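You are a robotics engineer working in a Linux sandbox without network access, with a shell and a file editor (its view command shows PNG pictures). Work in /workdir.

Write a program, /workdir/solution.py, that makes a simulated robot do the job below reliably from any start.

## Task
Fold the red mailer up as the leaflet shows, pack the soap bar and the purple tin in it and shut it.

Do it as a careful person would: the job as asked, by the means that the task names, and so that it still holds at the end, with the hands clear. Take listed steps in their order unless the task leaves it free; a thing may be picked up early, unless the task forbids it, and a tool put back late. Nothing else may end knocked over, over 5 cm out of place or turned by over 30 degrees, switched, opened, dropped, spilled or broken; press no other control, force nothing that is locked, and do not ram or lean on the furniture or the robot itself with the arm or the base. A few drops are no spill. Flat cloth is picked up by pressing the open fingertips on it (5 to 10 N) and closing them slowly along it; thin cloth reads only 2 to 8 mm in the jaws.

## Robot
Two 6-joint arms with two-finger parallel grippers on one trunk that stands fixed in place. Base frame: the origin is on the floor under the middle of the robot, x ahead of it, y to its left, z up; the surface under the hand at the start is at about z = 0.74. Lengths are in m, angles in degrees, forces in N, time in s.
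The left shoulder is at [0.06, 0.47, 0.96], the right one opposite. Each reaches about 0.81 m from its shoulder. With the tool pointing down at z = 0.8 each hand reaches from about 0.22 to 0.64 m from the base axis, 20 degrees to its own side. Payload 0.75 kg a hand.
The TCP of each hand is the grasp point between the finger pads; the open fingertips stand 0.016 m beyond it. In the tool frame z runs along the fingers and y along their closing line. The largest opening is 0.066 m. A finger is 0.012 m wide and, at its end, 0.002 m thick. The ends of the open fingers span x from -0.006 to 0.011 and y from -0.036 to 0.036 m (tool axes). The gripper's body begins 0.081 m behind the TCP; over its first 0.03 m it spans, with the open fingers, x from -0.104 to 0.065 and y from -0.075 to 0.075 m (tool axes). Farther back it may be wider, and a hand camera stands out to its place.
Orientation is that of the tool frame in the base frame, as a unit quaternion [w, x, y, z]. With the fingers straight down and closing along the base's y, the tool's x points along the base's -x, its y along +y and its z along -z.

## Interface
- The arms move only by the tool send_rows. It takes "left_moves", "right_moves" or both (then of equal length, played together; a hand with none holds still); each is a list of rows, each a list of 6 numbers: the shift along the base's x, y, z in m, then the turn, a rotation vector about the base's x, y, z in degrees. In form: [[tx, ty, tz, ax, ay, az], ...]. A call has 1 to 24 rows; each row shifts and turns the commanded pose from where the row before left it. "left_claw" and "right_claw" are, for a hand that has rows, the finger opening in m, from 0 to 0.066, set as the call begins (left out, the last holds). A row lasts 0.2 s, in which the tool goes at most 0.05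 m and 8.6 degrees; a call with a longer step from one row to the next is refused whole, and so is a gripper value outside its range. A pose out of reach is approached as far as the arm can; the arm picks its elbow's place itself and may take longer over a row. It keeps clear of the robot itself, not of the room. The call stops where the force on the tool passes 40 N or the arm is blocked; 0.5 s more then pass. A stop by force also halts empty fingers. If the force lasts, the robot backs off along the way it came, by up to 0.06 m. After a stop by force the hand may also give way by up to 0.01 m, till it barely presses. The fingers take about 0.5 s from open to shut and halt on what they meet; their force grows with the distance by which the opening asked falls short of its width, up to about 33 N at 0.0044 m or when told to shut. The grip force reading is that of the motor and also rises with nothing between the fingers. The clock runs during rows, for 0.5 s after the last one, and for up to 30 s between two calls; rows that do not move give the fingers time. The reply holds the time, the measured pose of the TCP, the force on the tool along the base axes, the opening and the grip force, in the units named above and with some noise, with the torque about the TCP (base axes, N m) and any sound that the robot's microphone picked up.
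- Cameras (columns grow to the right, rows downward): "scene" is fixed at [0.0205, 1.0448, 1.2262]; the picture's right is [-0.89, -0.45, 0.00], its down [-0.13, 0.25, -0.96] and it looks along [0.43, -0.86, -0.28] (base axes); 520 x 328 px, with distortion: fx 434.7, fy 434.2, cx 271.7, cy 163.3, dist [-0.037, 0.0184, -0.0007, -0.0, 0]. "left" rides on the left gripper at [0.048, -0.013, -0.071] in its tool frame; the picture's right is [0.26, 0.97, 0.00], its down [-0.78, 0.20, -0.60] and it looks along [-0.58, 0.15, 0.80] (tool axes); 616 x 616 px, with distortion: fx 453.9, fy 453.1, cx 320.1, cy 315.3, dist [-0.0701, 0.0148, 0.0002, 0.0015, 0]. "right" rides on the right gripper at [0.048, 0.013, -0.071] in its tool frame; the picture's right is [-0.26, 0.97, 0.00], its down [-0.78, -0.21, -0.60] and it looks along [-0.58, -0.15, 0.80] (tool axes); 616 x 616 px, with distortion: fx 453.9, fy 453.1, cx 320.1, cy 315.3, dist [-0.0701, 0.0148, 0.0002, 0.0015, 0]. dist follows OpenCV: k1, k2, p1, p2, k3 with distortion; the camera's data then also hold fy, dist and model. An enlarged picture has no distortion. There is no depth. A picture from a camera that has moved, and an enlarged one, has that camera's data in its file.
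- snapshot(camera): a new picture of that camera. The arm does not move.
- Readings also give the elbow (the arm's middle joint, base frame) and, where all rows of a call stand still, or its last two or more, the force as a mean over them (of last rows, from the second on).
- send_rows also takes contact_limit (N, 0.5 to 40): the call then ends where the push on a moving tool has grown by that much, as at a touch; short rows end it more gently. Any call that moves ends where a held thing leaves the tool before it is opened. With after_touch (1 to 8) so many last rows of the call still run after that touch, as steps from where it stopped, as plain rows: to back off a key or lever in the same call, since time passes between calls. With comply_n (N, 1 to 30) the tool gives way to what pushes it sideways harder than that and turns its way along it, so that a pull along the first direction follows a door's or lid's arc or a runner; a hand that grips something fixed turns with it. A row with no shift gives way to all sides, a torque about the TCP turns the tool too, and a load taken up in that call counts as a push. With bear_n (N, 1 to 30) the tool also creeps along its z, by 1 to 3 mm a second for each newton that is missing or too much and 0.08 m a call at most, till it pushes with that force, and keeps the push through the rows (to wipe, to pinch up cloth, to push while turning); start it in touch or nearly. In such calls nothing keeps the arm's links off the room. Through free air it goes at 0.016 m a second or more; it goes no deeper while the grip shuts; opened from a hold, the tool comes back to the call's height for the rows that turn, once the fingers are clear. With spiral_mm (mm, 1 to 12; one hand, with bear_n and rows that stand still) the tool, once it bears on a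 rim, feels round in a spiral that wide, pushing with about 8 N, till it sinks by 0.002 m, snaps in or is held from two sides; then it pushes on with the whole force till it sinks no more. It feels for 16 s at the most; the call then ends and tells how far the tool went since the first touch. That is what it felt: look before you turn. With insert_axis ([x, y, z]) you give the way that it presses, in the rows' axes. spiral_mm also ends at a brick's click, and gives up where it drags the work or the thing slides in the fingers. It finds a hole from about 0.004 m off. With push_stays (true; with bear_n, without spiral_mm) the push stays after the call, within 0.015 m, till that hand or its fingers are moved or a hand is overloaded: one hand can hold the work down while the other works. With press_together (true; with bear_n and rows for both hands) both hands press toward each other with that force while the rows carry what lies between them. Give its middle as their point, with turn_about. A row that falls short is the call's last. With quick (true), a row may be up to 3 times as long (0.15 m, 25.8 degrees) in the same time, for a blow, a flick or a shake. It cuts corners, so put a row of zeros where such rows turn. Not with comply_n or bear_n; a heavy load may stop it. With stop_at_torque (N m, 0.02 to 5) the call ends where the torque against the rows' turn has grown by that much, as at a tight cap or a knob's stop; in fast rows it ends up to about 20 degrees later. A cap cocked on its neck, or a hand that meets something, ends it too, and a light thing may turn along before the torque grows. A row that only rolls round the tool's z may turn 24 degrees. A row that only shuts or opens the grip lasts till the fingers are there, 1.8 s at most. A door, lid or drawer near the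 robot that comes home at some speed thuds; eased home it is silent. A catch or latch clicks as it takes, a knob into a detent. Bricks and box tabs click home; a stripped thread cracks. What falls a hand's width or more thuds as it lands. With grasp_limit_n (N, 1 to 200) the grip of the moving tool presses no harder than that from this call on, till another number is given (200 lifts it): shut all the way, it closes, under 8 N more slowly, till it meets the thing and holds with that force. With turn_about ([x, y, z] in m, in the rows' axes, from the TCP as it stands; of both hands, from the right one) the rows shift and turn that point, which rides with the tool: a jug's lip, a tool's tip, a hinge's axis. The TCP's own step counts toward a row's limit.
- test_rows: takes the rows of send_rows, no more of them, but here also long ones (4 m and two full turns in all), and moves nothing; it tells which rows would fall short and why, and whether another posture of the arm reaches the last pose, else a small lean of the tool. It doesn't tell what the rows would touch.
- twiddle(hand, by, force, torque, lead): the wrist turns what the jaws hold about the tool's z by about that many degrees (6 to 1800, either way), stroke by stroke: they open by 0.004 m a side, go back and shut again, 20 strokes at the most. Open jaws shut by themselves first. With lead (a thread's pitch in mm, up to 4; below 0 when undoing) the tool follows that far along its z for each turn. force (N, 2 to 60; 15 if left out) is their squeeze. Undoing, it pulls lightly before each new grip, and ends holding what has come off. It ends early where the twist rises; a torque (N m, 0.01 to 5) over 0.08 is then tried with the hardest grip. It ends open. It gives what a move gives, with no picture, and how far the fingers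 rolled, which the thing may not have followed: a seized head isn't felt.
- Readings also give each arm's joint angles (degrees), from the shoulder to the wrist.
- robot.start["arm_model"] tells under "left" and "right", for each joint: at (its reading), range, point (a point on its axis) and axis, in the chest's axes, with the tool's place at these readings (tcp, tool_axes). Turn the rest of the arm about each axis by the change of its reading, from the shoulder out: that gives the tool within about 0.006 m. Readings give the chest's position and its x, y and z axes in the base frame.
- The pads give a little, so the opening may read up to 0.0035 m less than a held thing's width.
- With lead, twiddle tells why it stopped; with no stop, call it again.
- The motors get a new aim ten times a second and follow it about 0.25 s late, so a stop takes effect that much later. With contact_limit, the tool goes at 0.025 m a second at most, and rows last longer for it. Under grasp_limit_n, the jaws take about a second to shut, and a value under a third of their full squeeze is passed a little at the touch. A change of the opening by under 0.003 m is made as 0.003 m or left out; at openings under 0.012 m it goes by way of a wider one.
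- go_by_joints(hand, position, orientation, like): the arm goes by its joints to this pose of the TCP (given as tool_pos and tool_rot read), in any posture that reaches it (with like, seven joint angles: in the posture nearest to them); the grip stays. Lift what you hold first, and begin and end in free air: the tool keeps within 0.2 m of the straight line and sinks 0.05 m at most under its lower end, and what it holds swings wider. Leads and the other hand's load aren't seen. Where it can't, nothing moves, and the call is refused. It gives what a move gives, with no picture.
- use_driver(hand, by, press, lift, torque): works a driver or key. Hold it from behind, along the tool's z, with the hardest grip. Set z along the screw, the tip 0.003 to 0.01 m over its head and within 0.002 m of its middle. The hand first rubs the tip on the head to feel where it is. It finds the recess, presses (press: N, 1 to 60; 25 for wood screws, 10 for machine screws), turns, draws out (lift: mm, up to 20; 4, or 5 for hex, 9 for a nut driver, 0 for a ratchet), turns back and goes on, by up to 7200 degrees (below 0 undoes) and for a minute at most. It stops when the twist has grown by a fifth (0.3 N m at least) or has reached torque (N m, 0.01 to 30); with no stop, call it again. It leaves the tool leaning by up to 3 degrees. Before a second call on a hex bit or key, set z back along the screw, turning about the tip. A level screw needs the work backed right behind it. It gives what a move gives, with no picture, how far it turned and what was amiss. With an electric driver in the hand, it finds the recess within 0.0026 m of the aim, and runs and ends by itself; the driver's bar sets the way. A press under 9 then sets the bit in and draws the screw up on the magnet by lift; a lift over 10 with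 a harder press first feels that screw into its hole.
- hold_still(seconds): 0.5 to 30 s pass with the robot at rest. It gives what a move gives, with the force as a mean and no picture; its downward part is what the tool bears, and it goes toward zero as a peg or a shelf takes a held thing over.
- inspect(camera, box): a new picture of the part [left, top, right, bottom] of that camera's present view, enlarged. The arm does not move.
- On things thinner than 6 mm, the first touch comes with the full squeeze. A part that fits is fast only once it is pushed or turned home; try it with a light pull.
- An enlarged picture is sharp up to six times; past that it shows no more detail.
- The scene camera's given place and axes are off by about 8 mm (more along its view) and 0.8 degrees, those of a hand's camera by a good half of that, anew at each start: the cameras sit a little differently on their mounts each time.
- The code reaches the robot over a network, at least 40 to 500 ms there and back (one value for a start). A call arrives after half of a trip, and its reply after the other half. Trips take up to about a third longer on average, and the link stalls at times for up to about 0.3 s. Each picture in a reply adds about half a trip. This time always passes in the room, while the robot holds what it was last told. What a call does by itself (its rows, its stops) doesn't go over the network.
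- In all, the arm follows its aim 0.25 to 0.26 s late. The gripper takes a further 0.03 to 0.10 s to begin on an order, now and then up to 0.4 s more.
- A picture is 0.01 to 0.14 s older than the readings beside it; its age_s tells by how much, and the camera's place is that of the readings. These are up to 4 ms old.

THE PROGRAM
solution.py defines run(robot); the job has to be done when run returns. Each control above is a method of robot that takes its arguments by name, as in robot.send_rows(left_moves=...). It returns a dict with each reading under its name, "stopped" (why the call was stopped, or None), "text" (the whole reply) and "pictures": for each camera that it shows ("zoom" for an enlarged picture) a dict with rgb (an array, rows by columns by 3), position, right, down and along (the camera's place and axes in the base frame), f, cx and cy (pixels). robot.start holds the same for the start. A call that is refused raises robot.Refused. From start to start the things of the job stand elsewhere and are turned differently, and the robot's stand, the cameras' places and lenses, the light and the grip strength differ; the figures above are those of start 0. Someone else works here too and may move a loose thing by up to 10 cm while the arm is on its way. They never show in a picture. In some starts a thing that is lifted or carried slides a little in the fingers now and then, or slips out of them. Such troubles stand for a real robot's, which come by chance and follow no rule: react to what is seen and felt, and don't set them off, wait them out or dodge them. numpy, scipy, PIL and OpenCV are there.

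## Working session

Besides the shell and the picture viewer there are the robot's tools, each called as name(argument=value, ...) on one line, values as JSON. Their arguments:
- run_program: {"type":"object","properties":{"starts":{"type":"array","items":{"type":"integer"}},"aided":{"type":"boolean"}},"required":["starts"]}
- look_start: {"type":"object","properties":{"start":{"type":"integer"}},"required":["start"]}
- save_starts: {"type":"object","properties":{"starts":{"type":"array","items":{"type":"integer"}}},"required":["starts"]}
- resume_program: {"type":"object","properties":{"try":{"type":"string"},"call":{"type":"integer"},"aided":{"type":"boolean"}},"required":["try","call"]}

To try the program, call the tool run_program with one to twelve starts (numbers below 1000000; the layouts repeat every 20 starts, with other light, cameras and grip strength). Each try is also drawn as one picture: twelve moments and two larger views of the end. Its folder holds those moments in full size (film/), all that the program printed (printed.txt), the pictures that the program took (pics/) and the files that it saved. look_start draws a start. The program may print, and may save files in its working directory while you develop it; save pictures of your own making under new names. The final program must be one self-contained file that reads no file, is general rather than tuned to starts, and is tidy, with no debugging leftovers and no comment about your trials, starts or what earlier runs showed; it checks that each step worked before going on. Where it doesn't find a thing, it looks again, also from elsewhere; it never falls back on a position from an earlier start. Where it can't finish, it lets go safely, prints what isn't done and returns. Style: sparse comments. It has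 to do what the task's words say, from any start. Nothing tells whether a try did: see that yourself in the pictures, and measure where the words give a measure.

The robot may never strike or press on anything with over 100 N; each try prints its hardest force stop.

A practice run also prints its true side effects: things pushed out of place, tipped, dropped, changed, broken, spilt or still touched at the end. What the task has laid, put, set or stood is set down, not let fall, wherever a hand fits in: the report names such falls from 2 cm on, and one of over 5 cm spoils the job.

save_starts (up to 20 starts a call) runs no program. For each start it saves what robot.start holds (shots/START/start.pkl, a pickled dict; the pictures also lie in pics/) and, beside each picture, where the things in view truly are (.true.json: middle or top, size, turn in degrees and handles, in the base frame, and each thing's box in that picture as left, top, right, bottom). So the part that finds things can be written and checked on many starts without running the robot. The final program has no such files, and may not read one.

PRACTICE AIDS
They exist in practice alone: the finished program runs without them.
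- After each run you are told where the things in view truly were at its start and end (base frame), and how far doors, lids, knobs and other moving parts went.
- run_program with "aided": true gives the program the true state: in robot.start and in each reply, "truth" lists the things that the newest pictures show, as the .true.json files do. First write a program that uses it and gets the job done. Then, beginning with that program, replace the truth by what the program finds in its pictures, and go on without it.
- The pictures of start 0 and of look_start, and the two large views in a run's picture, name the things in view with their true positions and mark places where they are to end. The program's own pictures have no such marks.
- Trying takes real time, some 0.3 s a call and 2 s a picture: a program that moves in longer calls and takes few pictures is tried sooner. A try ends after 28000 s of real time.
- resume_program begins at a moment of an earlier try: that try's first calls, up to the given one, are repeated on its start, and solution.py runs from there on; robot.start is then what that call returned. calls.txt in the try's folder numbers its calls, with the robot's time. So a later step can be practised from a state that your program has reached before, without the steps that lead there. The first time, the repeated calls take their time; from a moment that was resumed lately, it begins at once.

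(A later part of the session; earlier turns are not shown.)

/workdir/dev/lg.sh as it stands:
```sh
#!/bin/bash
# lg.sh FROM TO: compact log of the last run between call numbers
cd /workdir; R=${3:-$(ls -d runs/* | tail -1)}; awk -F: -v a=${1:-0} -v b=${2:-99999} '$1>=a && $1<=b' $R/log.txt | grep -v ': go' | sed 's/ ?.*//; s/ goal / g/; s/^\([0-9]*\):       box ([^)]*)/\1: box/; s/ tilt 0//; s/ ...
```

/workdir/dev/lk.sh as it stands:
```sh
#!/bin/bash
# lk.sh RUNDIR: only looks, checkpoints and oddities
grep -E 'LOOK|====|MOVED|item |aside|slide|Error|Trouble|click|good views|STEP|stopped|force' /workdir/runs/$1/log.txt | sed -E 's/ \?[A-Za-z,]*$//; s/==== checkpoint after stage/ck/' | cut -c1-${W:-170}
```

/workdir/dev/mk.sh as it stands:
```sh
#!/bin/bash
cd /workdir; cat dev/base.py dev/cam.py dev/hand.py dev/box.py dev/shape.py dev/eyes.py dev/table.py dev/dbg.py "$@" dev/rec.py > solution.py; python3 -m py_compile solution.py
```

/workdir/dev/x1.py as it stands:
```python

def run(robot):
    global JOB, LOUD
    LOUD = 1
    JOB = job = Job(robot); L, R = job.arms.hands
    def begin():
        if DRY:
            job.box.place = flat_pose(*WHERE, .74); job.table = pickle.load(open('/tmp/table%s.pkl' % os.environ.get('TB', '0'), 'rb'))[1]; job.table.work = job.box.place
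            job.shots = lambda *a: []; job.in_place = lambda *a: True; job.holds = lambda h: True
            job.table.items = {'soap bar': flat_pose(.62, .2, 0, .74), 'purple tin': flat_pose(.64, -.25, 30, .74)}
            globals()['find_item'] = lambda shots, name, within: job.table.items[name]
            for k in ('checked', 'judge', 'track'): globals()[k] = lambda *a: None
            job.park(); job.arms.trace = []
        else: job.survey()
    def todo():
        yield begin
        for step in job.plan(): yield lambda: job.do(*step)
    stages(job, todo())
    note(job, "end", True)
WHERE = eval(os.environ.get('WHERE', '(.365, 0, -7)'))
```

```bash
cd /workdir; cat dev/shape.py | sed -n 1,290p
```

```text
def both_halves(half):
    return half + [(u, -v) for u, v in half[::-1]]


OUTLINES = {'floor': both_halves([(-54, 88.3), (54, 88.3)]), 'front': both_halves([(-108.5, 84.8), (-54, 84.8)]),
            'back': both_halves([(54, 84.8), (109, 84.8)]), 'lid': both_halves([(109, 76.9), (213.5, 76.9)]),
            'tuck': both_halves([(213.5, 71.5), (241, 71.5), (251, 69), (258, 62), (261, 52)])}
for _name, _outline in {'front ear': [(-106.8, 84.8), (-105, 110), (-91, 135), (-60, 135), (-56, 131), (-56, 84.8)],
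                        'back ear': [(106.8, 84.8), (105, 110), (91, 135), (60, 135), (56, 131), (56, 84.8)],
                        'outer': [(-54.3, 88.3), (-54.3, 143.4), (54.3, 143.4), (54.3, 88.3)],
                        'top': [(-50.5, 143.4), (-50.3, 150), (50.3, 150), (50.5, 143.4)],
                        'inner': [(-50.3, 150), (-48, 202.5), (48, 202.5), (50.3, 150)],
                        'wing': [(111, 76.9), (114, 88), (122, 100), (137, 112), (154, 122), (190, 122), (205, 76.9)]}.items():
    OUTLINES['left ' + _name], OUTLINES['right ' + _name] = _outline, [(u, -v) for u, v in _outline]
SLOTS = [[(a * u, b * v) for u, v in ((17, 79.2), (39.5, 79.2), (39.5, 83.8), (17, 83.8))] for a in (1, -1) for b in (1, -1)]
PANELS = list(OUTLINES)


def sides_of(outline):
    """Ends and outward normal of each side of a convex outline."""
    corners = np.array(outline, float)
    for a, b in zip(corners, np.roll(corners, -1, 0)):
        out = unit((b[1] - a[1], a[0] - b[0]))
        yield a, b, out * np.sign(out @ (a - corners.mean(0)))


def creased(panel, a, b):
    lines = [(np.array(p), axis) for name, (parent, p, axis) in HINGES.items() if panel in (name, parent)]
    return any(abs((e - p) @ (axis[1], axis[0])) + abs((a - b) @ (axis[1], axis[0])) < 0.1 for p, axis in lines for e in (a,))


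class Shape:
    """The mailer's panels as slabs, with points along the rims of their red faces."""

    def __init__(self):
        self.planes = np.tile([0.0, 0, 1, -1], (len(PANELS), 12, 1))
        self.red = np.ones((len(PANELS), 12), bool)
        rim, inside = [], []
        for k, name in enumerate(PANELS):
            self.planes[k, :2] = (0, 0, 1, -BOARD / 1000), (0, 0, -1, 0)
            edges = list(sides_of(OUTLINES[name]))
            for i, (a, b, out) in enumerate(edges):
                self.planes[k, 2 + i] = (*out, 0, -(out @ a) / 1000)
                self.red[k, 2 + i] = creased(name, a, b)
            slots = [(a, b, -out) for slot in SLOTS for a, b, out in sides_of(slot)] if name == 'floor' else []
            for i, (a, b, out) in enumerate(edges + slots):
                n = max(1, int(np.linalg.norm(b - a) / 5))
                for p in a + (b - a) * ((np.arange(n) + 0.5) / n)[:, None]:
                    if not (p[0] < -108 and abs(p[1]) < 12 or abs(p[1]) > 202 and 17 < abs(p[0]) < 40):
                        rim += [(k, *p, w, *out, i >= len(edges)) for w in ((BOARD,) if i >= len(edges) else (0, BOARD))]
            grid = np.stack(np.meshgrid(np.arange(-100, 260, 16.0), np.arange(-192, 200, 16.0)), -1).reshape(-1, 2)
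            inside += [(k, *p, BOARD / 2) for p in grid if all((p - a) @ out < 0 for a, _, out in edges)]
        rim, inside = np.array(rim), np.array(inside)
        self.panel, self.point, self.slot = rim[:, 0].astype(int), rim[:, 1:4] / 1000, rim[:, 6] > 0
        self.out = np.c_[rim[:, 4:6], np.zeros(len(rim))]
        self.inside = inside[:, 0].astype(int), inside[:, 1:] / 1000
        self.corners = [np.c_[OUTLINES[name], np.full(len(OUTLINES[name]), BOARD / 2)] / 1000 for name in PANELS]

    def distance(self, frames, points):
        """About how near the points come to the mailer."""
        return min((apply(inv(T), points) @ planes[:, :3].T + planes[:, 3]).max(1).min() for T, planes in zip(frames, self.planes))

    def cast(self, frames, eye, rays):
        """For each ray: how far it gets, whether it meets a red face, and that face's normal."""
        far, red, facing = np.full(len(rays), np.inf), np.zeros(len(rays), bool), np.zeros((len(rays), 3))
        for T, planes, colour in zip(frames, self.planes, self.red):
            normals = planes[:, :3] @ T[:3, :3].T
            slope = rays @ normals.T
            t = -(normals @ (eye - T[:3, 3]) + planes[:, 3]) / np.where(slope == 0, 1e-9, slope)
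            enter = np.where(slope < 0, t, -np.inf)
            side, near = enter.argmax(1), enter.max(1)
            hit = (near > 0) & (near < np.where(slope < 0, np.inf, t).min(1)) & (near < far)
            far[hit], red[hit], facing[hit] = near[hit], colour[side[hit]], normals[side[hit]]
        return far, red, facing


def placed(frames, panel, points):
    return np.einsum('nij,nj->ni', frames[panel, :3, :3], points) + frames[panel, :3, 3]


SHAPE = Shape()


class Picture(View):
    """A view with its colours sorted: how red each pixel is, and how surely it is or is not the mailer."""

    def __init__(self, pic):
        super().__init__(pic)
        r, g, b = np.moveaxis(cv2.GaussianBlur(self.rgb.astype(np.float32), (0, 0), 0.7), -1, 0)
        self.redness = np.clip(np.minimum(r - 2 * g + b, r - b), 0, None)
        self.is_red = (self.redness > 22) & (self.redness > 0.09 * (r + g + b))
        clear = (b > r * 1.02) & (b > 45) | (r + g + b > 360)
        self.vote = np.where(self.is_red, 1, np.where(clear, -1, -0.25)).astype(np.float32)
        self.open = np.ones(r.shape, np.float32)

    def hide(self, points):
        """Leave out what lies behind a convex part of the robot."""
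        local = apply(inv(self.T), points)
        local = (local[:, None] + (local - local[:, None]) * np.linspace(0, 1, 9)[:, None, None, None]).reshape(-1, 3)
        local = local[local[:, 2] > 0.012]
        if len(local):
            cv2.fillConvexPoly(self.open, cv2.convexHull(np.round(self.pixels(local)).astype(np.int32)), 0)
            self.vote *= self.open

    def sample(self, img, px):
        if not px.size:
            return np.zeros(px.shape[:-1])
        return cv2.remap(img, px.astype(np.float32).reshape(len(px), -1, 2), None, cv2.INTER_LINEAR).reshape(px.shape[:-1])

    def rims(self, frames, only=None):
        """Rim points of red faces in this picture, their pixels, the way out, and whether another red face lies beyond."""
        S, eye = SHAPE, self.T[:3, 3]
        ids = np.arange(len(S.panel)) if only is None else np.flatnonzero(only)
        p = placed(frames, S.panel[ids], S.point[ids])
        px = self.project(p)
        seen = (self.sample(self.open, px) > 0.99) & ((p - eye) @ self.T[:3, 2] > 0.04)
        if not seen.any():
            return ids[seen], px[seen], px[seen], seen[seen]
        ids, p, px = ids[seen], p[seen], px[seen]
        axes = frames[S.panel[ids], :3, :3]
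        out = np.einsum('nij,nj->ni', axes, S.out[ids])
        run, ray = np.cross(axes[:, :, 2], out), p - eye
        far = np.linalg.norm(ray, axis=1)
        across = np.cross(run, ray)
        across *= (np.where((across * out).sum(1) < 0, -1, 1) / np.linalg.norm(across, axis=1))[:, None]
        nudge = across * (far * 1.3 / self.K[0, 0])[:, None]
        depth, red, facing = S.cast(frames, eye, np.vstack([ray - nudge, ray + nudge]))
        n = len(ids)
        backed = red[n:] & ~S.slot[ids]
        step = ((facing[:n] * facing[n:]).sum(1) < 0.8) & (depth[n:] * far > far + 0.006)
        keep = red[:n] & (np.abs(depth[:n] - 1) * far < 0.008) & (step | ~backed)
        ids, p, px = ids[keep], p[keep], px[keep]
        along = self.project(p + run[keep] * 0.001) - px
        way = along[:, ::-1] * (1, -1) / np.linalg.norm(along, axis=1)[:, None]
        return ids, px, way * np.sign(((self.project(p + nudge[keep]) - px) * way).sum(1))[:, None], backed[keep]

    def edges(self, px, way, backed, reach):
        """Along each way, the nearest clear end of the red or step in it: how far off it is, and whether there is one."""
        steps = np.arange(-reach - 3, reach + 3.1, 0.5)
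        line = px[:, None] + way[:, None] * steps[:, None]
        f, red = self.sample(self.redness, line), self.sample(self.is_red.astype(np.float32), line) > 0.5
        inner, outer, drop = f[:, :-12], np.minimum(f[:, 12:], f[:, 9:-3]), f[:, 4:-8] - f[:, 8:-4]
        good = (inner > 25) & (outer < 0.5 * inner) & (drop > 0.2 * inner) & red[:, :-12]
        rise = np.abs(f[:, 12:] - inner) / (f[:, 12:] + inner + 20)
        drop[backed] = np.abs(drop[backed])
        good[backed] = (red[:, :-12] & red[:, 12:] & (rise > 0.12) & (drop > 0.45 * np.abs(f[:, 12:] - inner)))[backed]
        good &= self.sample(self.open, line)[:, 12:] > 0.99
        good[:, 1:-1] &= (drop[:, 1:-1] >= drop[:, :-2]) & (drop[:, 1:-1] >= drop[:, 2:])
        good[:, [0, -1]] = False
        k = np.where(good, np.abs(steps[6:-6]), 1e3).argmin(1).clip(1, drop.shape[1] - 2)
        i = np.arange(len(k))
        a, b, c = drop[i, k - 1], drop[i, k], drop[i, k + 1]
        off = steps[6:-6][k] + 0.25 * np.clip((a - c) / np.minimum(a - 2 * b + c, -1e-6), -1, 1)
        return off, good[i, k]


def moved(T, d):
    return pose(from_rotvec(d[3:]) @ T[:3, :3], T[:3, 3] + d[:3])


def carried_by(hinge):
    """Which panels turn with a crease."""
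    def rides(panel):
        return panel == hinge or panel != 'floor' and rides(HINGES[panel][0])
    return np.array([rides(panel) for panel in PANELS])


def search(box, pictures, radius, turn):
    """Put the mailer where it covers most red, within `radius` and `turn` of where it was."""
    points = apply(inv(box.place), placed(box.frames(), *SHAPE.inside))

    def scores(places, votes):
        c, s = np.cos(places[:, 2:]), np.sin(places[:, 2:])
        world = np.stack([places[:, :1] + c * points[:, 0] - s * points[:, 1], places[:, 1:2] + s * points[:, 0] + c * points[:, 1],
                          np.broadcast_to(points[:, 2] + box.place[2, 3], (len(places), len(points)))], -1)
        return sum(pic.sample(vote, pic.project(world)).sum(1) for pic, vote in zip(pictures, votes))

    def around(place, reach, step, swing, notch):
        line, turns = np.arange(-reach, reach + 1e-6, step), np.radians(np.arange(-swing, swing + 1e-6, notch))
        return place + np.stack(np.meshgrid(line, line, turns), -1).reshape(-1, 3)
    votes = [cv2.blur(pic.vote, (9, 9)) for pic in pictures]
    places = around((*box.place[:2, 3], np.radians(yaw_of(box.place))), radius, 0.025, turn, 15)
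    score = np.concatenate([scores(part, votes) for part in np.array_split(places, len(places) // 500 + 1)])
    best = []
    for place in places[np.argsort(-score)[:8]]:
        for step in (0.012, 0.006, 0.003):
            near = around(place, 2 * step, step, 1000 * step, 500 * step)
            score = scores(near, votes)
            place = near[score.argmax()]
        best.append((score.max(), *place))
    _, x, y, yaw = max(best)
    box.place = flat_pose(x, y, np.degrees(yaw), box.place[2, 3])


def refine(box, pictures, reaches, place=0.0, angles=None, camera=(0.001, 0.2), only=None):
    """Fit the rims to the edges of the red. The sizes say how far place, creases and cameras may be off.

    Returns what the edges tell about these unknowns, and the share and number of the rim points that were found.
    """
    angles = angles or {}
    spread = np.r_[np.array([1, 1, 10]) * max(place, 1e-7), np.radians(list(angles.values())),
                   np.tile(np.repeat([camera[0], np.radians(camera[1])], 3), len(pictures))]
    total, first = np.zeros(len(spread)), 3 + len(angles)
    for reach in reaches:
        frames, rows, offs, weights, tried = box.frames(), [], [], [], 0
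        for k, pic in enumerate(pictures):
            ids, px, way, backed = pic.rims(frames, only)
            if len(ids) < 5:
                continue
            off, found = pic.edges(px, way, backed, reach)
            tried += (found | ~backed).sum()
            ids, px, way, off = ids[found], px[found], way[found], off[found]
            p = placed(frames, SHAPE.panel[ids], SHAPE.point[ids])
            slope = np.stack([((pic.project(p + d) - px) * way).sum(1) for d in np.eye(3) * 1e-4], 1) / 1e-4
            J = np.zeros((len(ids), len(spread)))
            J[:, :2], J[:, 2] = slope[:, :2], np.cross(p - box.place[:3, 3], slope)[:, 2]
            for j, name in enumerate(angles):
                point, axis = box.crease(name)
                J[:, 3 + j] = np.cross(p - point, slope) @ axis * carried_by(name)[SHAPE.panel[ids]]
            J[:, first + 6 * k:first + 6 * k + 6] = -np.c_[slope, np.cross(p - pic.T[:3, 3], slope)]
            rows.append(J), offs.append(off), weights.append(1 / (2 + (np.linalg.norm(slope, axis=1) * 0.0006) ** 2))
        if not rows:
            return np.zeros((len(spread),) * 2), 0.0, 0
        J, off, weight = np.vstack(rows), np.concatenate(offs), np.concatenate(weights)
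        step = np.zeros(len(spread))
        for scale in np.array([0.6, 0.4, 0.25, 0.25]) * reach:
            w = weight / (1 + ((off - J @ step) / max(scale, 0.8)) ** 2) ** 2
            told = J.T @ (J * w[:, None])
            step = np.linalg.solve(told + np.diag(spread ** -2), J.T @ (w * off) - total / spread ** 2)
        total += step
        box.place = moved(box.place, np.r_[step[:2], 0, 0, 0, step[2]])
        for name, d in zip(angles, step[3:]):
            box.angle[name] += np.degrees(d)
        for pic, d in zip(pictures, step[first:].reshape(-1, 6)):
            pic.T = moved(pic.T, d)
    count = (np.abs(off - J @ step) < 1.5).sum()
    return told, count / max(tried, 1), count


def agreement(box, pictures, only):
    """Square millimetres of red that the mailer's outline covers, with a reward for each rim point on an edge."""
    frames, total = box.frames(), 0
    for pic in pictures:
        outline = np.zeros(pic.vote.shape, np.uint8)
        for T, corners in zip(frames, SHAPE.corners):
            cv2.fillConvexPoly(outline, np.round(pic.project(apply(T, corners)) * 16).astype(np.int32), 1, shift=4)
        scale = np.linalg.norm(pic.T[:3, 3] - box.place[:3, 3]) * 1000 / pic.K[0, 0]
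        total += cv2.sumElems(pic.vote * outline)[0] * scale ** 2
        ids, px, way, backed = pic.rims(frames, only)
        if len(ids):
            off, found = pic.edges(px, way, backed, 4)
            total += 30 * (found * (1.3 - (off / 5) ** 2) - np.where(backed, 0.2, 0.3)).sum()
    return total


def scan(box, pictures, name, low, high):
    """Set a crease to the angle between `low` and `high` that suits the pictures best."""
    only, angles, scores = carried_by(name)[SHAPE.panel], np.arange(low, high + 1, 4.0), []
    for box.angle[name] in angles:
        scores.append(agreement(box, pictures, only))
    box.angle[name] = angles[np.argmax(scores)]


def track(box, pictures, loose):
    """Bring the model up to date; `loose` gives the range of each crease that may have moved far. Returns how well it fits."""
    sure = ~np.any([carried_by(name) for name in loose] + [np.zeros(len(PANELS), bool)], 0)[SHAPE.panel]
    place, angles, eyes, fits = box.place, dict(box.angle), [pic.T for pic in pictures], []
    for radius, turn in ((0, 0), (0.05, 30), (0.125, 60)):
        box.place = place
        box.angle.update(angles)
        for pic, eye in zip(pictures, eyes):
            pic.T = eye
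        if radius:
            search(box, pictures, radius, turn)
        refine(box, pictures, (30, 20, 12, 8, 5), place=0.01, only=sure)
        for name, (low, high) in loose.items():
            scan(box, pictures, name, low, high)
        give = {name: 8 if name in loose else 3 for name, angle in box.angle.items() if name in loose or abs(angle) > 3}
        fits.append((refine(box, pictures, (10, 7, 5, 4, 3), place=0.003, angles=give)[1], box.place, dict(box.angle)))
        if fits[-1][0] > 0.55:
            break
    share, box.place, angles = max(fits, key=lambda fit: fit[0])
    box.angle.update(angles)
    return share
```

```bash
cd /workdir; dev/mk.sh dev/job.py dev/x1.py
```

```text
(no output)
```

run_program(starts=[2,0], aided=true)

```text
start 2: the program ran to its end; ended at 893 s after 584 calls; force stops 0; side effects: gift box is still touched; picture: runs/053_start2/film.png
truly, at the start (base frame, m): red mailer middle [0.362, -0.052, 0.741], turned -157.0 degrees; soap bar middle [0.376, 0.127, 0.749], turned -100.0 degrees; red mailer inside top [0.364, -0.056, 0.743], turned -157.0 degrees; purple tin middle [0.483, -0.405, 0.749], turned -154.0 degrees; red mailer right lid wing middle [0.336, -0.24, 0.741], turned to 0.0 degrees (shut 90.0, open 0.0); red mailer lid middle [0.425, -0.201, 0.741], turned to -0.0 degrees (shut 90.0, open 0.0); red mailer right back ear middle [0.294, -0.169, 0.741], turned to 0.0 degrees (shut 90.0, open 0.0); red mailer back wall middle [0.394, -0.128, 0.741], turned to -0.0 degrees (shut 90.0, open 0.0); red mailer front wall middle [0.331, 0.022, 0.741], turned to 0.0 degrees (shut 90.0, open 0.0); red mailer tuck flap middle [0.455, -0.271, 0.741], turned to -0.0 degrees (shut 90.0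, open 0.0); red mailer left front ear middle [0.431, 0.064, 0.741], turned to -0.0 degrees (shut 90.0, open 0.0); red mailer right outer wall middle [0.255, -0.098, 0.741], turned to -0.0 degrees (shut 90.0, open 0.0); red mailer right wall top middle [0.227, -0.11, 0.741], turned to 0.0 degrees (shut 90.0, open 0.0); red mailer left lid wing middle [0.515, -0.164, 0.741], turned to 0.0 degrees (shut 90.0, open 0.0); red mailer right inner wall middle [0.199, -0.122, 0.741], turned to 0.0 degrees (shut 90.0, open 0.0); red mailer left outer wall middle [0.469, -0.007, 0.741], turned to -0.0 degrees (shut 90.0, open 0.0)
truly, at the end (base frame, m): red mailer middle [0.384, -0.023, 0.741], turned -104.0 degrees; soap bar middle [0.61, 0.172, 0.749], turned 180.0 degrees; red mailer inside top [0.388, -0.024, 0.743], turned -104.0 degrees; purple tin middle [0.483, -0.405, 0.749], turned -154.0 degrees; red mailer front wall middle [0.331, -0.01, 0.769], turned to 88.0 degrees (shut 90.0, open 0.0); red mailer right front ear middle [0.334, -0.095, 0.768], turned to 96.5 degrees (shut 90.0, open 0.0); red mailer right back ear middle [0.395, -0.111, 0.769], turned to 94.6 degrees (shut 90.0, open 0.0); red mailer back wall middle [0.438, -0.036, 0.769], turned to 87.4 degrees (shut 90.0, open 0.0); red mailer right outer wall middle [0.357, -0.136, 0.742], turned to 0.0 degrees (shut 90.0, open 0.0); red mailer left front ear middle [0.372, 0.062, 0.768], turned to 102.5 degrees (shut 90.0, open 0.0); red mailer lid middle [0.441, -0.037, 0.849], turned to -0.0 degrees (shut 90.0, open 0.0); red mailer right wall top middle [0.349, -0.166, 0.742], turned to 1.0 degrees (shut 90.0, open 0.0); red mailer left back ear middle [0.435, 0.052, 0.769], turned to 90.8 degrees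 (shut 90.0, open 0.0); red mailer right lid wing middle [0.418, -0.131, 0.85], turned to -0.1 degrees (shut 90.0, open 0.0); red mailer left outer wall middle [0.411, 0.09, 0.742], turned to 0.1 degrees (shut 90.0, open 0.0); red mailer right inner wall middle [0.342, -0.195, 0.743], turned to 0.8 degrees (shut 90.0, open 0.0)
truly, parts that move: red mailer right lid wing turns from 90 (shut) to 0 (open) degrees: 0 at the start, -23.5 to 37.9 on the way, -0.1 at the end; red mailer lid turns from 90 (shut) to 0 (open) degrees: -0 at the start, -0.8 to 4.3 on the way, -0 at the end; red mailer right back ear turns from 90 (shut) to 0 (open) degrees: 0 at the start, -46.5 to 159.7 on the way, 94.6 at the end; red mailer back wall turns from 90 (shut) to 0 (open) degrees: -0 at the start, -0 to 151.9 on the way, 87.4 at the end; red mailer front wall turns from 90 (shut) to 0 (open) degrees: 0 at the start, 0 to 147 on the way, 88 at the end; red mailer tuck flap turns from 90 (shut) to 0 (open) degrees: -0 at the start, -0 to 0.2 on the way, 0.2 at the end; red mailer left front ear turns from 90 (shut) to 0 (open) degrees: -0 at the start, -28.2 to 172 on the way, 102.5 at the end; red mailer right outer wall turns from 90 (shut) to 0 (open) degrees: -0 at the start, -3.3 to 2.9 on the way, 0 at the end

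start 0: the program ran to its end; ended at 952 s after 586 calls; force stops 0; side effects: gift box right inner is still touched; picture: runs/053_start0/film.png
truly, at the start (base frame, m): red mailer middle [0.385, -0.067, 0.741], turned -121.0 degrees; soap bar middle [0.564, 0.173, 0.749], turned 92.0 degrees; red mailer inside top [0.388, -0.069, 0.743], turned -121.0 degrees; purple tin middle [0.601, -0.363, 0.749], turned 20.0 degrees; red mailer right lid wing middle [0.473, -0.235, 0.741], turned to 0.0 degrees (shut 90.0, open 0.0); red mailer right back ear middle [0.397, -0.202, 0.741], turned to 0.0 degrees (shut 90.0, open 0.0); red mailer right inner wall middle [0.293, -0.218, 0.741], turned to 0.0 degrees (shut 90.0, open 0.0); red mailer right wall top middle [0.308, -0.192, 0.741], turned to 0.0 degrees (shut 90.0, open 0.0); pink salt slab middle [0.42, -0.486, 0.753], turned -94.0 degrees; red mailer lid middle [0.523, -0.152, 0.741], turned to -0.0 degrees (shut 90.0, open 0.0); red mailer right outer wall middle [0.324, -0.166, 0.741], turned to -0.0 degrees (shut 90.0, open 0.0); red salt slab middle [0.515, -0.486, 0.753], turned -86.0 degrees; red mailer tuck flap middle [0.588, -0.191, 0.741], turned to -0.0 degrees (shut 90.0, open 0.0); red mailer back wall middle [0.455, -0.11, 0.741], turned to -0.0 degrees (shut 90.0, open 0.0); orange salt slab middle [0.33, -0.484, 0.753], turned -94.0 degrees; white salt slab middle [0.605, -0.488, 0.753], turned -86.0 degrees
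truly, at the end (base frame, m): red mailer middle [0.345, -0.009, 0.741], turned -115.0 degrees; soap bar middle [0.589, 0.22, 0.749], turned 180.0 degrees; red mailer inside top [0.349, -0.011, 0.743], turned -115.0 degrees; purple tin middle [0.601, -0.363, 0.749], turned 20.0 degrees; red mailer right wall top middle [0.308, -0.087, 0.796], turned to 97.1 degrees (shut 90.0, open 0.0); red mailer right outer wall middle [0.307, -0.09, 0.769], turned to 88.3 degrees (shut 90.0, open 0.0); red mailer right inner wall middle [0.317, -0.067, 0.777], turned to 39.8 degrees (shut 90.0, open 0.0); red mailer right back ear middle [0.336, -0.099, 0.768], turned to 89.3 degrees (shut 90.0, open 0.0); red mailer right front ear middle [0.28, -0.073, 0.768], turned to 89.3 degrees (shut 90.0, open 0.0); red mailer right lid wing middle [0.353, -0.12, 0.85], turned to 0.4 degrees (shut 90.0, open 0.0); red mailer back wall middle [0.394, -0.032, 0.769], turned to 89.0 degrees (shut 90.0, open 0.0); red mailer front wall middle [0.295, 0.015, 0.769], turned to 88.1 degrees (shut 90.0, open 0.0); red mailer lid middle [0.395, -0.033, 0.849], turned to 0.7 degrees (shut 90.0, open 0.0); red mailer tuck flap middle [0.395, -0.033, 0.925], turned to 0.2 degrees (shut 90.0, open 0.0); red mailer left inner wall middle [0.38, 0.065, 0.77], turned to 97.0 degrees (shut 90.0, open 0.0); red mailer left wall top middle [0.381, 0.068, 0.797], turned to 82.2 degrees (shut 90.0, open 0.0)
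truly, parts that move: red mailer right lid wing turns from 90 (shut) to 0 (open) degrees: 0 at the start, -23.3 to 58.4 on the way, 0.4 at the end; red mailer right back ear turns from 90 (shut) to 0 (open) degrees: 0 at the start, -27.2 to 154.4 on the way, 89.3 at the end; red mailer right inner wall turns from 90 (shut) to 0 (open) degrees: 0 at the start, 0 to 51 on the way, 39.8 at the end; red mailer right wall top turns from 90 (shut) to 0 (open) degrees: 0 at the start, -0.2 to 98.1 on the way, 97.1 at the end; red mailer lid turns from 90 (shut) to 0 (open) degrees: -0 at the start, -0.7 to 5.8 on the way, 0.7 at the end; red mailer right outer wall turns from 90 (shut) to 0 (open) degrees: -0 at the start, -0 to 90.6 on the way, 88.3 at the end; red mailer tuck flap turns from 90 (shut) to 0 (open) degrees: -0 at the start, -0 to 0.2 on the way, 0.2 at the end; red mailer back wall turns from 90 (shut) to 0 (open) degrees: -0 at the start, -0 to 147.6 on the way, 89 at the end
```

```bash
cd /workdir; for s in 2 0; do echo "== $s"; W=150 dev/lk.sh 053_start$s | grep -v '====' ; tail -8 runs/053_start$s/log.txt | cut -c1-200; done
```

```text
== 2
38: good views [9, 12] [-1.2  0.1 -0.4  1.3  2.6  2.5] [ 1.1 -0.  -0.1 -0.2 -2.2 -0.5]
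38: STEP place the blank 
44: item soap bar was (0.375 0.131 0.740) 81 seen (0.375 0.132 0.740) 81 true (0.375 0.133 0.740) 81
49: item soap bar was (0.375 0.132 0.740) 81 seen (0.375 0.132 0.740) 81 true (0.375 0.133 0.740) 81
55: aside soap bar (0.608 0.178 0.740) 0.0
63: slide ['(-81 55 3)', '(135 -45 3)'] cost 0.001 (0.390 -0.020) -36.569342447696854
86: LOOK 0.84 (0.390 -0.023) -45.8 err (0 0) -0.5 
86: STEP place the blank 1
86: slide ['(-28 116 3)', '(28 -116 3)'] cost 0.001 (0.365 -0.000) -7.000000000000007
104: LOOK 0.73 (0.384 0.003) -18.9 err (0 -0) -0.2 
104: STEP place the blank 2
104: slide ['(28 116 3)', '(28 -116 3)'] cost 0.000 (0.365 -0.000) -6.999999999999996
127: LOOK 0.74 (0.381 0.003) -14.4 err (1 0) -0.3 
127: STEP place the blank 3
127: slide ['(-28 50 3)', '(-25 -176 3)'] cost 0.000 (0.365 -0.000) -6.9999999999999885
150: LOOK 0.73 (0.373 -0.000) -9.8 err (1 -0) 0.1 
150: STEP place the blank 4
150: slide ['(28 116 3)', '(-28 -116 3)'] cost 0.000 (0.365 -0.000) -7.000000000000012
171: LOOK 0.75 (0.371 -0.001) -9.3 err (1 -0) -0.1 
171: STEP raise the front wall 
197: LOOK 0.69 (0.373 -0.002) -8.7 err (1 -0) -0.1 F=26/24
197: STEP fold the front wall 
228: LOOK 0.78 (0.376 -0.003) -6.5 err (1 -0) -0.2 F=81 lFe=0 rFe=-1
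228: STEP fold the front wall 1
260: LOOK 0.77 (0.376 -0.003) -6.6 err (1 -0) -0.1 F=87 lFe=0/-13 rFe=-11/-13
260: STEP raise the right wing 
287: LOOK 0.79 (0.379 -0.005) -6.4 err (1 0) 0.0 lFe=0/-13 rW=24
287: STEP raise the back wall 
319: LOOK 0.85 (0.379 -0.007) -6.7 err (1 -0) -0.5 B=51 lFe=0/-13 rW=24
319: STEP fold the back wall 
355: LOOK 0.83 (0.373 -0.008) -9.4 err (1 -0) 0.1 B=83 lFe=0/-13 lBe=-1 rBe=-1
355: STEP fold the back wall 1
389: LOOK 0.76 (0.373 -0.010) -9.8 err (1 -0) -0.4 B=90 lFe=0/-13 lBe=-24/-26 rBe=-22
389: STEP fold the right back ear 
416: LOOK 0.80 (0.375 -0.011) -10.0 err (0 -0) 0.1 B=76 lFe=0/-13 rBe=94
416: STEP fold the right front ear 
435: LOOK 0.76 (0.375 -0.011) -9.3 err (2 -0) 0.1 F=73 lFe=0/-13 rFe=96
435: STEP fold the left back ear 
466: LOOK 0.84 (0.375 -0.010) -9.1 err (1 -1) -0.1 B=72 lFe=0/-13 lBe=90
466: STEP fold the left front ear 
482: LOOK 0.84 (0.382 -0.015) -12.3 err (3 -1) 0.2 F=72/71 lFe=104/103
482: STEP stand the front wall 
507: LOOK 0.82 (0.382 -0.018) -12.5 err (2 -0) 0.1 F=89
507: STEP stand the back wall 
523: LOOK 0.78 (0.382 -0.018) -12.7 err (1 -0) 0.5 B=87/72 rW=-1
523: STEP raise the left flap 
549: LOOK 0.77 (0.383 -0.017) -13.1 err (1 -1) 0.2 lI=17/14
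549: STEP raise the left flap 1
567: LOOK 0.74 (0.383 -0.017) -13.1 err (2 -0) 0.1 lI=17/14
567: STEP raise the left flap 2
584: LOOK 0.72 (0.384 -0.016) -13.1 err (1 -1) 0.1 lI=17/14
    raise Trouble('could not ' + what)
<run_path>.Trouble: could not raise the left flap
    ~^^
  File "solution.py", line 1952, in <lambda>
    for step in job.plan(): yield lambda: job.do(*step)
                                          ~~~~~~^^^^^^^
  File "solution.py", line 1935, in do
    raise Trouble('could not ' + what)
<run_path>.Trouble: could not raise the left flap

== 0
38: good views [11, 12] [ 0.3  0.2 -0.5 -0.3 -0.8 -1.8] [ 0.6 -0.2  0.1 -1.5 -1.4  3.1]
38: STEP place the blank 
43: item soap bar was (0.567 0.172 0.740) 91 seen (0.569 0.172 0.740) 92 true (0.570 0.172 0.740) 92
45: item soap bar was (0.569 0.172 0.740) 92 seen (0.569 0.171 0.740) 92 true (0.570 0.172 0.740) 92
49: aside soap bar (0.592 0.218 0.740) 0.0
56: slide ['(-28 50 3)', '(25 -176 3)'] cost 0.000 (0.367 -0.000) -7.00000000000001
77: LOOK 0.74 (0.375 -0.005) -11.3 err (2 0) 0.1 
77: STEP place the blank 1
77: slide ['(28 50 3)', '(25 -176 3)'] cost 0.000 (0.367 -0.000) -7.000000000000012
96: LOOK 0.72 (0.368 0.001) -7.2 err (2 1) 0.1 
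96: STEP raise the front wall 
121: LOOK 0.75 (0.368 0.001) -6.9 err (2 0) -0.7 F=26/23
121: STEP fold the front wall 
152: LOOK 0.72 (0.373 -0.001) -4.6 err (1 -0) -0.4 F=83 lFe=-8/-1 rFe=-0
152: STEP raise the right wing 
179: LOOK 0.70 (0.372 -0.002) -4.1 err (1 0) -0.1 lFe=-8/-1 rW=31
179: STEP raise the back wall 
208: LOOK 0.83 (0.372 -0.002) -4.0 err (2 -0) -0.1 B=51 lFe=-8/-1 rW=25
208: STEP fold the back wall 
242: LOOK 0.75 (0.370 -0.003) -4.9 err (1 0) -0.3 B=87 lFe=-8/-1 lBe=-11 rBe=-11
242: STEP fold the right back ear 
270: LOOK 0.80 (0.370 -0.004) -4.9 err (2 1) -0.3 B=72 lFe=-8/-1 rBe=91
270: STEP fold the right front ear 
289: LOOK 0.74 (0.369 -0.004) -4.9 err (3 0) -0.3 F=73/71 lFe=-8/-1 rFe=93
289: STEP fold the left back ear 
319: LOOK 0.84 (0.371 -0.002) -4.9 err (1 -0) -0.4 B=71 lBe=91
319: STEP fold the left front ear 
338: LOOK 0.84 (0.372 -0.002) -5.0 err (2 -1) -0.4 F=70 lFe=95
338: STEP stand the front wall 
363: LOOK 0.83 (0.369 -0.005) -5.1 err (3 -0) -0.1 F=84
363: STEP stand the back wall 
381: LOOK 0.80 (0.371 -0.005) -4.9 err (1 -0) -0.2 B=87/72 rW=-0
381: STEP raise the left flap 
408: LOOK 0.83 (0.372 -0.008) -5.6 err (0 -0) -0.0 lT=0/6 lI=25/18
408: STEP stand the left wall 
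424: LOOK 0.81 (0.373 -0.009) -5.6 err (0 0) -0.2 lO=51 lT=0/8 lI=28/19
424: STEP lock the left wall 
448: ease 8 l (-1.7 86.6 8.1) e(-1 2 -3) F(2 -2 15) w9 box (3 1) -1.0 F=87 B=87 lT=81 lI=100 ['heard: click, click'] 
453: LOOK 0.79 (0.376 -0.009) -6.5 err (1 -0) 0.3 lFe=95/90 lO=91/90 lT=52/80 lI=79/99
453: STEP lock the left wall 1
492: LOOK 0.77 (0.363 -0.010) -15.0 err (2 -0) -0.2 lFe=95/90 lO=92/90 lT=47/81 lI=89/98
492: STEP lock the left wall 2
531: LOOK 0.80 (0.349 -0.008) -25.3 err (2 1) 0.1 lFe=95/90 lO=89 lT=72/82 lI=102/97
531: STEP raise the right flap 
554: LOOK 0.81 (0.348 -0.009) -25.1 err (2 2) -0.4 lFe=95/90 lT=72/82 lI=102/97 rI=27/25
554: STEP stand the right wall 
570: LOOK 0.90 (0.349 -0.010) -25.0 err (1 2) -0.5 lFe=95/90 lT=72/82 lI=102/97 rO=51 rI=26
570: STEP lock the right wall 
    ~~~~~~~~~^^^^^^^^^^^^^^^^^^^^^^^^^^^^^^^^^^^^^^^^^^^^^^^^^^^^^^^^^^^^^^^^^^^^^^^^^^^^^^^^^^^^^^^^^^^^^^^^^^^^^^^^^^^^^^^^^^^^^^^^^^^^^^^^^^^^^^^^^^^^^^^^^^^^^^^^^^^^
  File "solution.py", line 343, in move
    self.play(plan, dict({h.side + '_claw': float(w) for h, w in grip.items()}, **extra))
    ~~~~~~~~~^^^^^^^^^^^^^^^^^^^^^^^^^^^^^^^^^^^^^^^^^^^^^^^^^^^^^^^^^^^^^^^^^^^^^^^^^^^^
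  File "solution.py", line 361, in play
    raise Stopped(why)
<run_path>.Stopped: right hand out of reach, approached as far as the arm can
```

```bash
cd /workdir; for s in 2 0; do ls -l --time-style=full-iso runs/053_start$s | awk '{print $7, $9}' | grep -E 'ck(38|2[0-9][0-9]|5[0-9][0-9])|log|film|calls' | cut -c1-8,19- | tr '\n' ' '; echo; done; ls -l --time-style=full-iso runs/053_start0/pics | awk '{print $7, $9}' | sed -n '2p;30p;60p;$p'; W=150 dev/lg.sh 523 550 runs/053_start2; W=150 dev/lg.sh 381 453 runs/053_start0
```

```text
00:00:00 calls.txt 02:47:10 ck260.pkl 02:47:52 ck287.pkl 02:40:46 ck38.pkl 02:51:20 ck389.pkl 02:54:57 ck507.pkl 02:55:36 ck523.pkl 02:57:54 film 00:00:00 film.png 02:57:22 log.txt 
00:00:00 calls.txt 02:46:22 ck208.pkl 02:47:26 ck242.pkl 02:48:18 ck270.pkl 02:49:05 ck289.pkl 02:40:48 ck38.pkl 02:52:10 ck381.pkl 02:56:35 ck531.pkl 02:57:19 ck554.pkl 02:57:58 ck570.pkl 02:59:08 film 00:00:00 film.png 02:58:33 log.txt 
00:00:00.000000000 000_left.json
00:00:00.000000000 022_right.json
00:00:00.000000000 053_left.json
00:00:00.000000000 624_right.png
523: LOOK 0.78 (0.382 -0.018) -12.7 err (1 -0) 0.5 B=87/72 rW=-1
523: ==== ck 12 stand the back wall t=802
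523: STEP raise the left flap 
526: glance 0.77 (0.381 -0.018) -12.7 err (2 -1) 0.1 
533: glance 0.78 (0.382 -0.017) -12.8 err (1 -1) 0.2 
536: over | l (-10 175 10) e(0 -0 -0) F(-3 2 1) w66.1 | r (-9 -25 3) e(1 -2 0) F(-8 -9 25) w0.0 box (2 -1) 0.2 B=87 
538: down l (-11.4 209.5 -0.7) e(-1 1 -0) F(-2 0 21) w66 box (2 -1) 0.2 
539: in l (-9.3 202.8 -0.5) e(1 1 1) F(-3 13 20) w66 box (2 -1) 0.2 
540: at 7 l (-9.5 200.4 3.8) e(0 0 -2) F(-0 11 -2) w66 box (2 -0) -0.1 lO=2 
541: at 20 l (-8.8 198.0 16.6) e(1 1 0) F(-2 10 -0) w66 box (2 -1) -0.2 lO=-0 lT=9 lI=9 
542: at 40 l (-7.0 187.1 33.0) e(3 -2 1) F(0 5 -0) w66 box (2 -1) -0.2 lT=16 lI=26 
543: at 62 l (-9.2 173.2 40.4) e(1 -1 -4) F(-1 5 1) w66 box (2 -1) -0.2 lO=10 lI=31 
544: box (2 -1) -0.2 lI=33
545: off | l (-8 147 55) e(2 2 -0) F(3 -3 -2) w66.1 | r (-8 -25 3) e(1 -2 0) F(-8 -9 25) w0.0 box (2 -1) -0.0 lO=13 lT=13 lI=25 
549: LOOK 0.77 (0.383 -0.017) -13.1 err (1 -1) 0.2 lI=17/14
549: STEP raise the left flap 1
381: LOOK 0.80 (0.371 -0.005) -4.9 err (1 -0) -0.2 B=87/72 rW=-0
381: ==== ck 12 stand the back wall t=616
381: STEP raise the left flap 
384: glance 0.82 (0.372 -0.005) -4.9 err (1 -0) -0.1 
390: glance 0.87 (0.372 -0.005) -4.9 err (0 -0) -0.1 
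395: over | l (-10 176 10) e(-0 -0 -0) F(-1 1 -2) w65.9 | r (-10 -25 6) e(-1 -2 0) F(1 2 10) w0.0 B=87 
397: down l (-12.1 210.1 0.7) e(-2 2 0) F(1 -1 15) w66 box (0 -1) -0.1 
398: in l (-11.4 205.1 1.1) e(-1 4 1) F(-7 18 16) w66 box (0 -1) -0.1 
399: at 7 l (-9.2 198.6 7.6) e(1 -2 1) F(-2 7 -2) w66 box (1 -4) -0.7 lO=3 
400: at 20 l (-8.9 197.2 16.7) e(1 -0 -1) F(-1 8 -2) w66 box (1 -4) -0.8 lT=6 lI=5 
401: at 40 l (-9.2 188.0 34.5) e(1 -1 1) F(-0 7 0) w66 box (1 -4) -0.8 lO=-0 lT=19 lI=18 
402: at 62 l (-9.7 174.6 43.6) e(0 1 -2) F(-2 7 3) w66 box (1 -4) -0.8 lI=38 
403: box (1 -4) -0.8 lI=39
404: off | l (-9 146 56) e(1 2 -0) F(3 -3 -2) w65.9 | r (-10 -26 6) e(-1 -4 -0) F(-0 -0 15) w0.0 box (1 -4) -0.7 lO=9 lT=14 lI=28 
408: LOOK 0.83 (0.372 -0.008) -5.6 err (0 -0) -0.0 lT=0/6 lI=25/18
408: ==== ck 13 raise the left flap t=658
408: STEP stand the left wall 
413: beside | l (-10 182 31) e(-0 -0 0) F(3 -1 -2) w65.9 | r (-10 -23 6) e(-1 -4 -0) F(-0 1 11) w0.0 lO=0 lT=6 lI=18 
414: wedge l (-9.7 159.0 10.0) e(0 -1 2) F(-3 2 2) w66 lO=4 lT=9 lI=20 
415: at 18 l (-11.3 157.2 28.9) e(-1 0 -1) F(2 -0 -4) w66 lO=16 
416: at 50 l (-9.0 130.2 63.9) e(1 -1 2) F(-1 2 -3) w66 box (0 -1) -0.0 lO=49 lT=12 lI=23 
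417: at 80 l (-8.7 96.5 75.4) e(1 1 0) F(-4 3 2) w66 box (0 -1) -0.0 lO=77 
418: at 94 l (-8.3 77.9 74.6) e(2 0 -0) F(-4 4 2) w66 box (0 -1) -0.0 lO=90 lT=15 lI=25 
419: box (1 -1) -0.2 B=86 lBe=100 lT=16 lI=26
420: back | l (-10 115 82) e(-0 0 -0) F(0 -2 2) w65.9 | r (-10 -23 6) e(-1 -4 0) F(-0 -1 12) w0.0 box (1 -1) -0.2 lBe=92 lO=50 lT=8 lI=19 
422: off | l (-10 193 142) e(0 -0 0) F(3 -2 -0) w65.9 | r (-10 -23 6) e(-1 -4 0) F(-0 -1 11) w0.0 box (1 -1) -0.2 
424: LOOK 0.81 (0.373 -0.009) -5.6 err (0 0) -0.2 lO=51 lT=0/8 lI=28/19
424: ==== ck 14 stand the left wall t=686
424: STEP lock the left wall 
427: open | l (-1 152 36) e(-0 -1 -0) F(1 -0 1) w37.1 | r (-11 -22 6) e(-1 -4 0) F(-0 0 11) w0.0 
428: roll 0.5 l (0.7 122.5 49.5) e(2 -1 1) F(-4 2 2) w43 lO=67 
429: roll 1.0 l (-1.0 91.2 54.0) e(-0 0 -0) F(-2 3 -3) w40 lBe=97 lO=91 lT=13 lI=22 
430: roll 1.5 l (-0.5 87.7 52.6) e(1 1 0) F(-2 4 0) w40 lFe=102 lBe=112 lT=22 lI=30 
431: roll 2.0 l (-0.3 83.9 50.8) e(1 1 1) F(-2 4 2) w36 lBe=113 lO=92 lT=40 lI=33 
432: roll 2.5 l (-0.4 81.8 48.0) e(1 1 2) F(-2 2 2) w32 lBe=111 lT=63 
433: roll 3.0 l (0.1 79.1 45.1) e(1 -2 2) F(-0 1 2) w28 lFe=96 lBe=101 lT=80 
437: alone l (1.5 76.6 48.2) e(3 -4 5) F(-2 -0 0) w27 box (1 -3) -0.4 lFe=95 lBe=92 lO=90 lT=76 lI=28 
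438: roll 3.5 l (1.8 75.5 46.1) e(3 -3 6) F(-0 1 4) w27 box (1 -3) -0.4 lFe=98 lBe=93 lO=91 lT=81 lI=35 
439: roll 4.0 l (1.3 75.5 40.5) e(2 -2 5) F(1 1 3) w27 box (1 -4) -0.5 lFe=95 lBe=92 lT=89 lI=48 
440: roll 4.5 l (-2.4 77.2 25.0) e(-1 0 -5) F(-2 1 2) w30 box (1 1) -0.8 F=84 B=85 lFe=91 lO=89 lT=91 lI=58 
441: roll 5.0 l (-2.8 77.1 21.2) e(-2 0 -3) F(-2 2 3) w30 box (1 1) -0.6 lFe=90 lBe=90 lT=92 lI=60 
442: roll 6.0 l (-0.7 76.9 13.0) e(0 1 -1) F(-2 4 3) w30 box (1 2) -0.7 lI=63 
443: pinch l (1.8 78.0 15.2) e(3 -1 1) F(-3 3 2) w23 box (3 -0) -1.0 lT=91 lI=72 
445: pinch l (-1.3 83.5 10.4) e(-0 2 -4) F(3 -4 -2) w16 box (4 -3) -0.4 lT=70 lI=109 
446: pinch l (-1.8 85.6 10.7) e(-1 1 -3) F(3 -4 -2) w11 box (3 1) -1.3 
447: pinch l (-1.3 85.9 11.3) e(-0 1 -3) F(3 -4 0) w8 box (4 1) -1.3 lO=90 lI=111 
448: ease 8 l (-1.7 86.6 8.1) e(-1 2 -3) F(2 -2 15) w9 box (3 1) -1.0 F=87 B=87 lT=81 lI=100 ['heard: click, click'] 
449: open l (1.2 84.9 10.1) e(2 -0 -1) F(0 -1 -2) w25 box (4 -0) -1.0 lI=99 
450: off | l (-20 86 78) e(-1 1 -3) F(2 -4 -2) w24.8 box (4 -0) -1.0 
453: LOOK 0.79 (0.376 -0.009) -6.5 err (1 -0) 0.3 lFe=95/90 lO=91/90 lT=52/80 lI=79/99
453: STEP lock the left wall 1
```

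```bash
cd /workdir; W=200 dev/lg.sh 63 171 runs/053_start2 | grep -E 'slid|caught|LOOK'; W=200 dev/lg.sh 56 96 runs/053_start0 | grep -E 'slid|caught|LOOK'; grep -h click runs/04[2-9]*/log.txt | sed 's/.*\[/[/' | sort | uniq -c; for s in 0 18 2; do ls -l --time-style=full-iso runs/051_start$s | grep -E 'ck' | awk '{print $7, $9}' | cut -c1-8,19- | tr '\n' ' '; echo; done; nproc; uptime
```

```text
63: slide ['(-81 55 3)', '(135 -45 3)'] cost 0.001 (0.390 -0.020) -36.569342447696854
80: slid | l (-113 44 1) e(-2 1 0) F(6 -2 8) w0.0 | r (126 61 4) e(-0 -2 1) F(-11 -7 20) w0.0 box (-11 33) 19.6 
81: caught up | l (-114 43 1) e(-2 1 0) F(7 -2 7) w0.0 | r (125 63 4) e(-1 0 0) F(-12 -7 19) w0.0 box (-12 34) 20.2 
86: LOOK 0.84 (0.390 -0.023) -45.8 err (0 0) -0.5 
86: slide ['(-28 116 3)', '(28 -116 3)'] cost 0.001 (0.365 -0.000) -7.000000000000007
98: slid | l (-128 72 2) e(-0 2 0) F(7 -3 8) w0.0 | r (57 -75 3) e(-4 -0 0) F(-9 -3 15) w0.0 box (-22 14) 25.9 
99: caught up | l (-129 72 2) e(-1 1 0) F(7 -2 8) w0.0 | r (57 -74 3) e(-4 1 0) F(-11 -4 17) w0.0 box (-22 14) 26.4 
104: LOOK 0.73 (0.384 0.003) -18.9 err (0 -0) -0.2 
104: slide ['(28 116 3)', '(28 -116 3)'] cost 0.000 (0.365 -0.000) -6.999999999999996
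121: slid | l (-12 112 2) e(2 2 0) F(9 -2 8) w0.0 | r (31 -117 3) e(-3 -1 0) F(-10 -2 18) w0.0 box (-3 -1) 3.0 
122: caught up | l (-15 111 2) e(-1 1 -0) F(8 0 8) w0.0 | r (32 -117 3) e(-1 -0 0) F(-12 -4 20) w0.0 box (-3 -1) 4.0 
127: LOOK 0.74 (0.381 0.003) -14.4 err (1 0) -0.3 
127: slide ['(-28 50 3)', '(-25 -176 3)'] cost 0.000 (0.365 -0.000) -6.9999999999999885
144: slid | l (-51 40 1) e(-3 1 0) F(6 0 7) w0.0 | r (-17 -186 3) e(-1 -2 0) F(-2 4 9) w0.0 box (-6 -5) 4.2 
145: caught up | l (-53 39 1) e(-4 1 0) F(3 -1 4) w0.0 | r (-17 -187 3) e(-0 -3 1) F(0 5 9) w0.0 box (-6 -5) 4.6 
150: LOOK 0.73 (0.373 -0.000) -9.8 err (1 -0) 0.1 
150: slide ['(28 116 3)', '(-28 -116 3)'] cost 0.000 (0.365 -0.000) -7.000000000000012
165: slid | l (16 118 2) e(2 2 0) F(8 -3 7) w0.0 | r (-30 -119 3) e(0 -0 0) F(3 1 19) w0.0 
166: caught up | l (14 118 2) e(-0 2 0) F(8 -2 7) w0.0 | r (-30 -119 3) e(0 -1 0) F(4 1 17) w0.0 
171: LOOK 0.75 (0.371 -0.001) -9.3 err (1 -0) -0.1 
56: slide ['(-28 50 3)', '(25 -176 3)'] cost 0.000 (0.367 -0.000) -7.00000000000001
71: slid | l (-101 83 4) e(0 3 0) F(6 -6 6) w0.0 | r (39 -105 4) e(-2 -1 0) F(-8 -9 22) w0.0 box (-44 47) 19.2 
72: caught up | l (-101 83 4) e(-0 3 0) F(3 -3 6) w0.0 | r (39 -104 4) e(-2 -0 0) F(-8 -9 20) w0.0 box (-44 47) 19.5 
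77: LOOK 0.74 (0.375 -0.005) -11.3 err (2 0) 0.1 
77: slide ['(28 50 3)', '(25 -176 3)'] cost 0.000 (0.367 -0.000) -7.000000000000012
90: slid | l (15 57 4) e(-1 2 -0) F(8 -5 8) w0.0 | r (29 -173 4) e(-1 -2 0) F(-10 -7 21) w0.0 box (-5 5) 2.9 
91: caught up | l (15 57 4) e(-1 2 -0) F(4 -1 9) w0.0 | r (29 -172 4) e(-1 -2 0) F(-13 -12 23) w0.0 box (-5 5) 3.1 
96: LOOK 0.72 (0.368 0.001) -7.2 err (2 1) 0.1 
      2 ['heard: click, click'] 



2
 02:59:57 up 17:16,  0 users,  load average: 0.00, 0.02, 0.05
```

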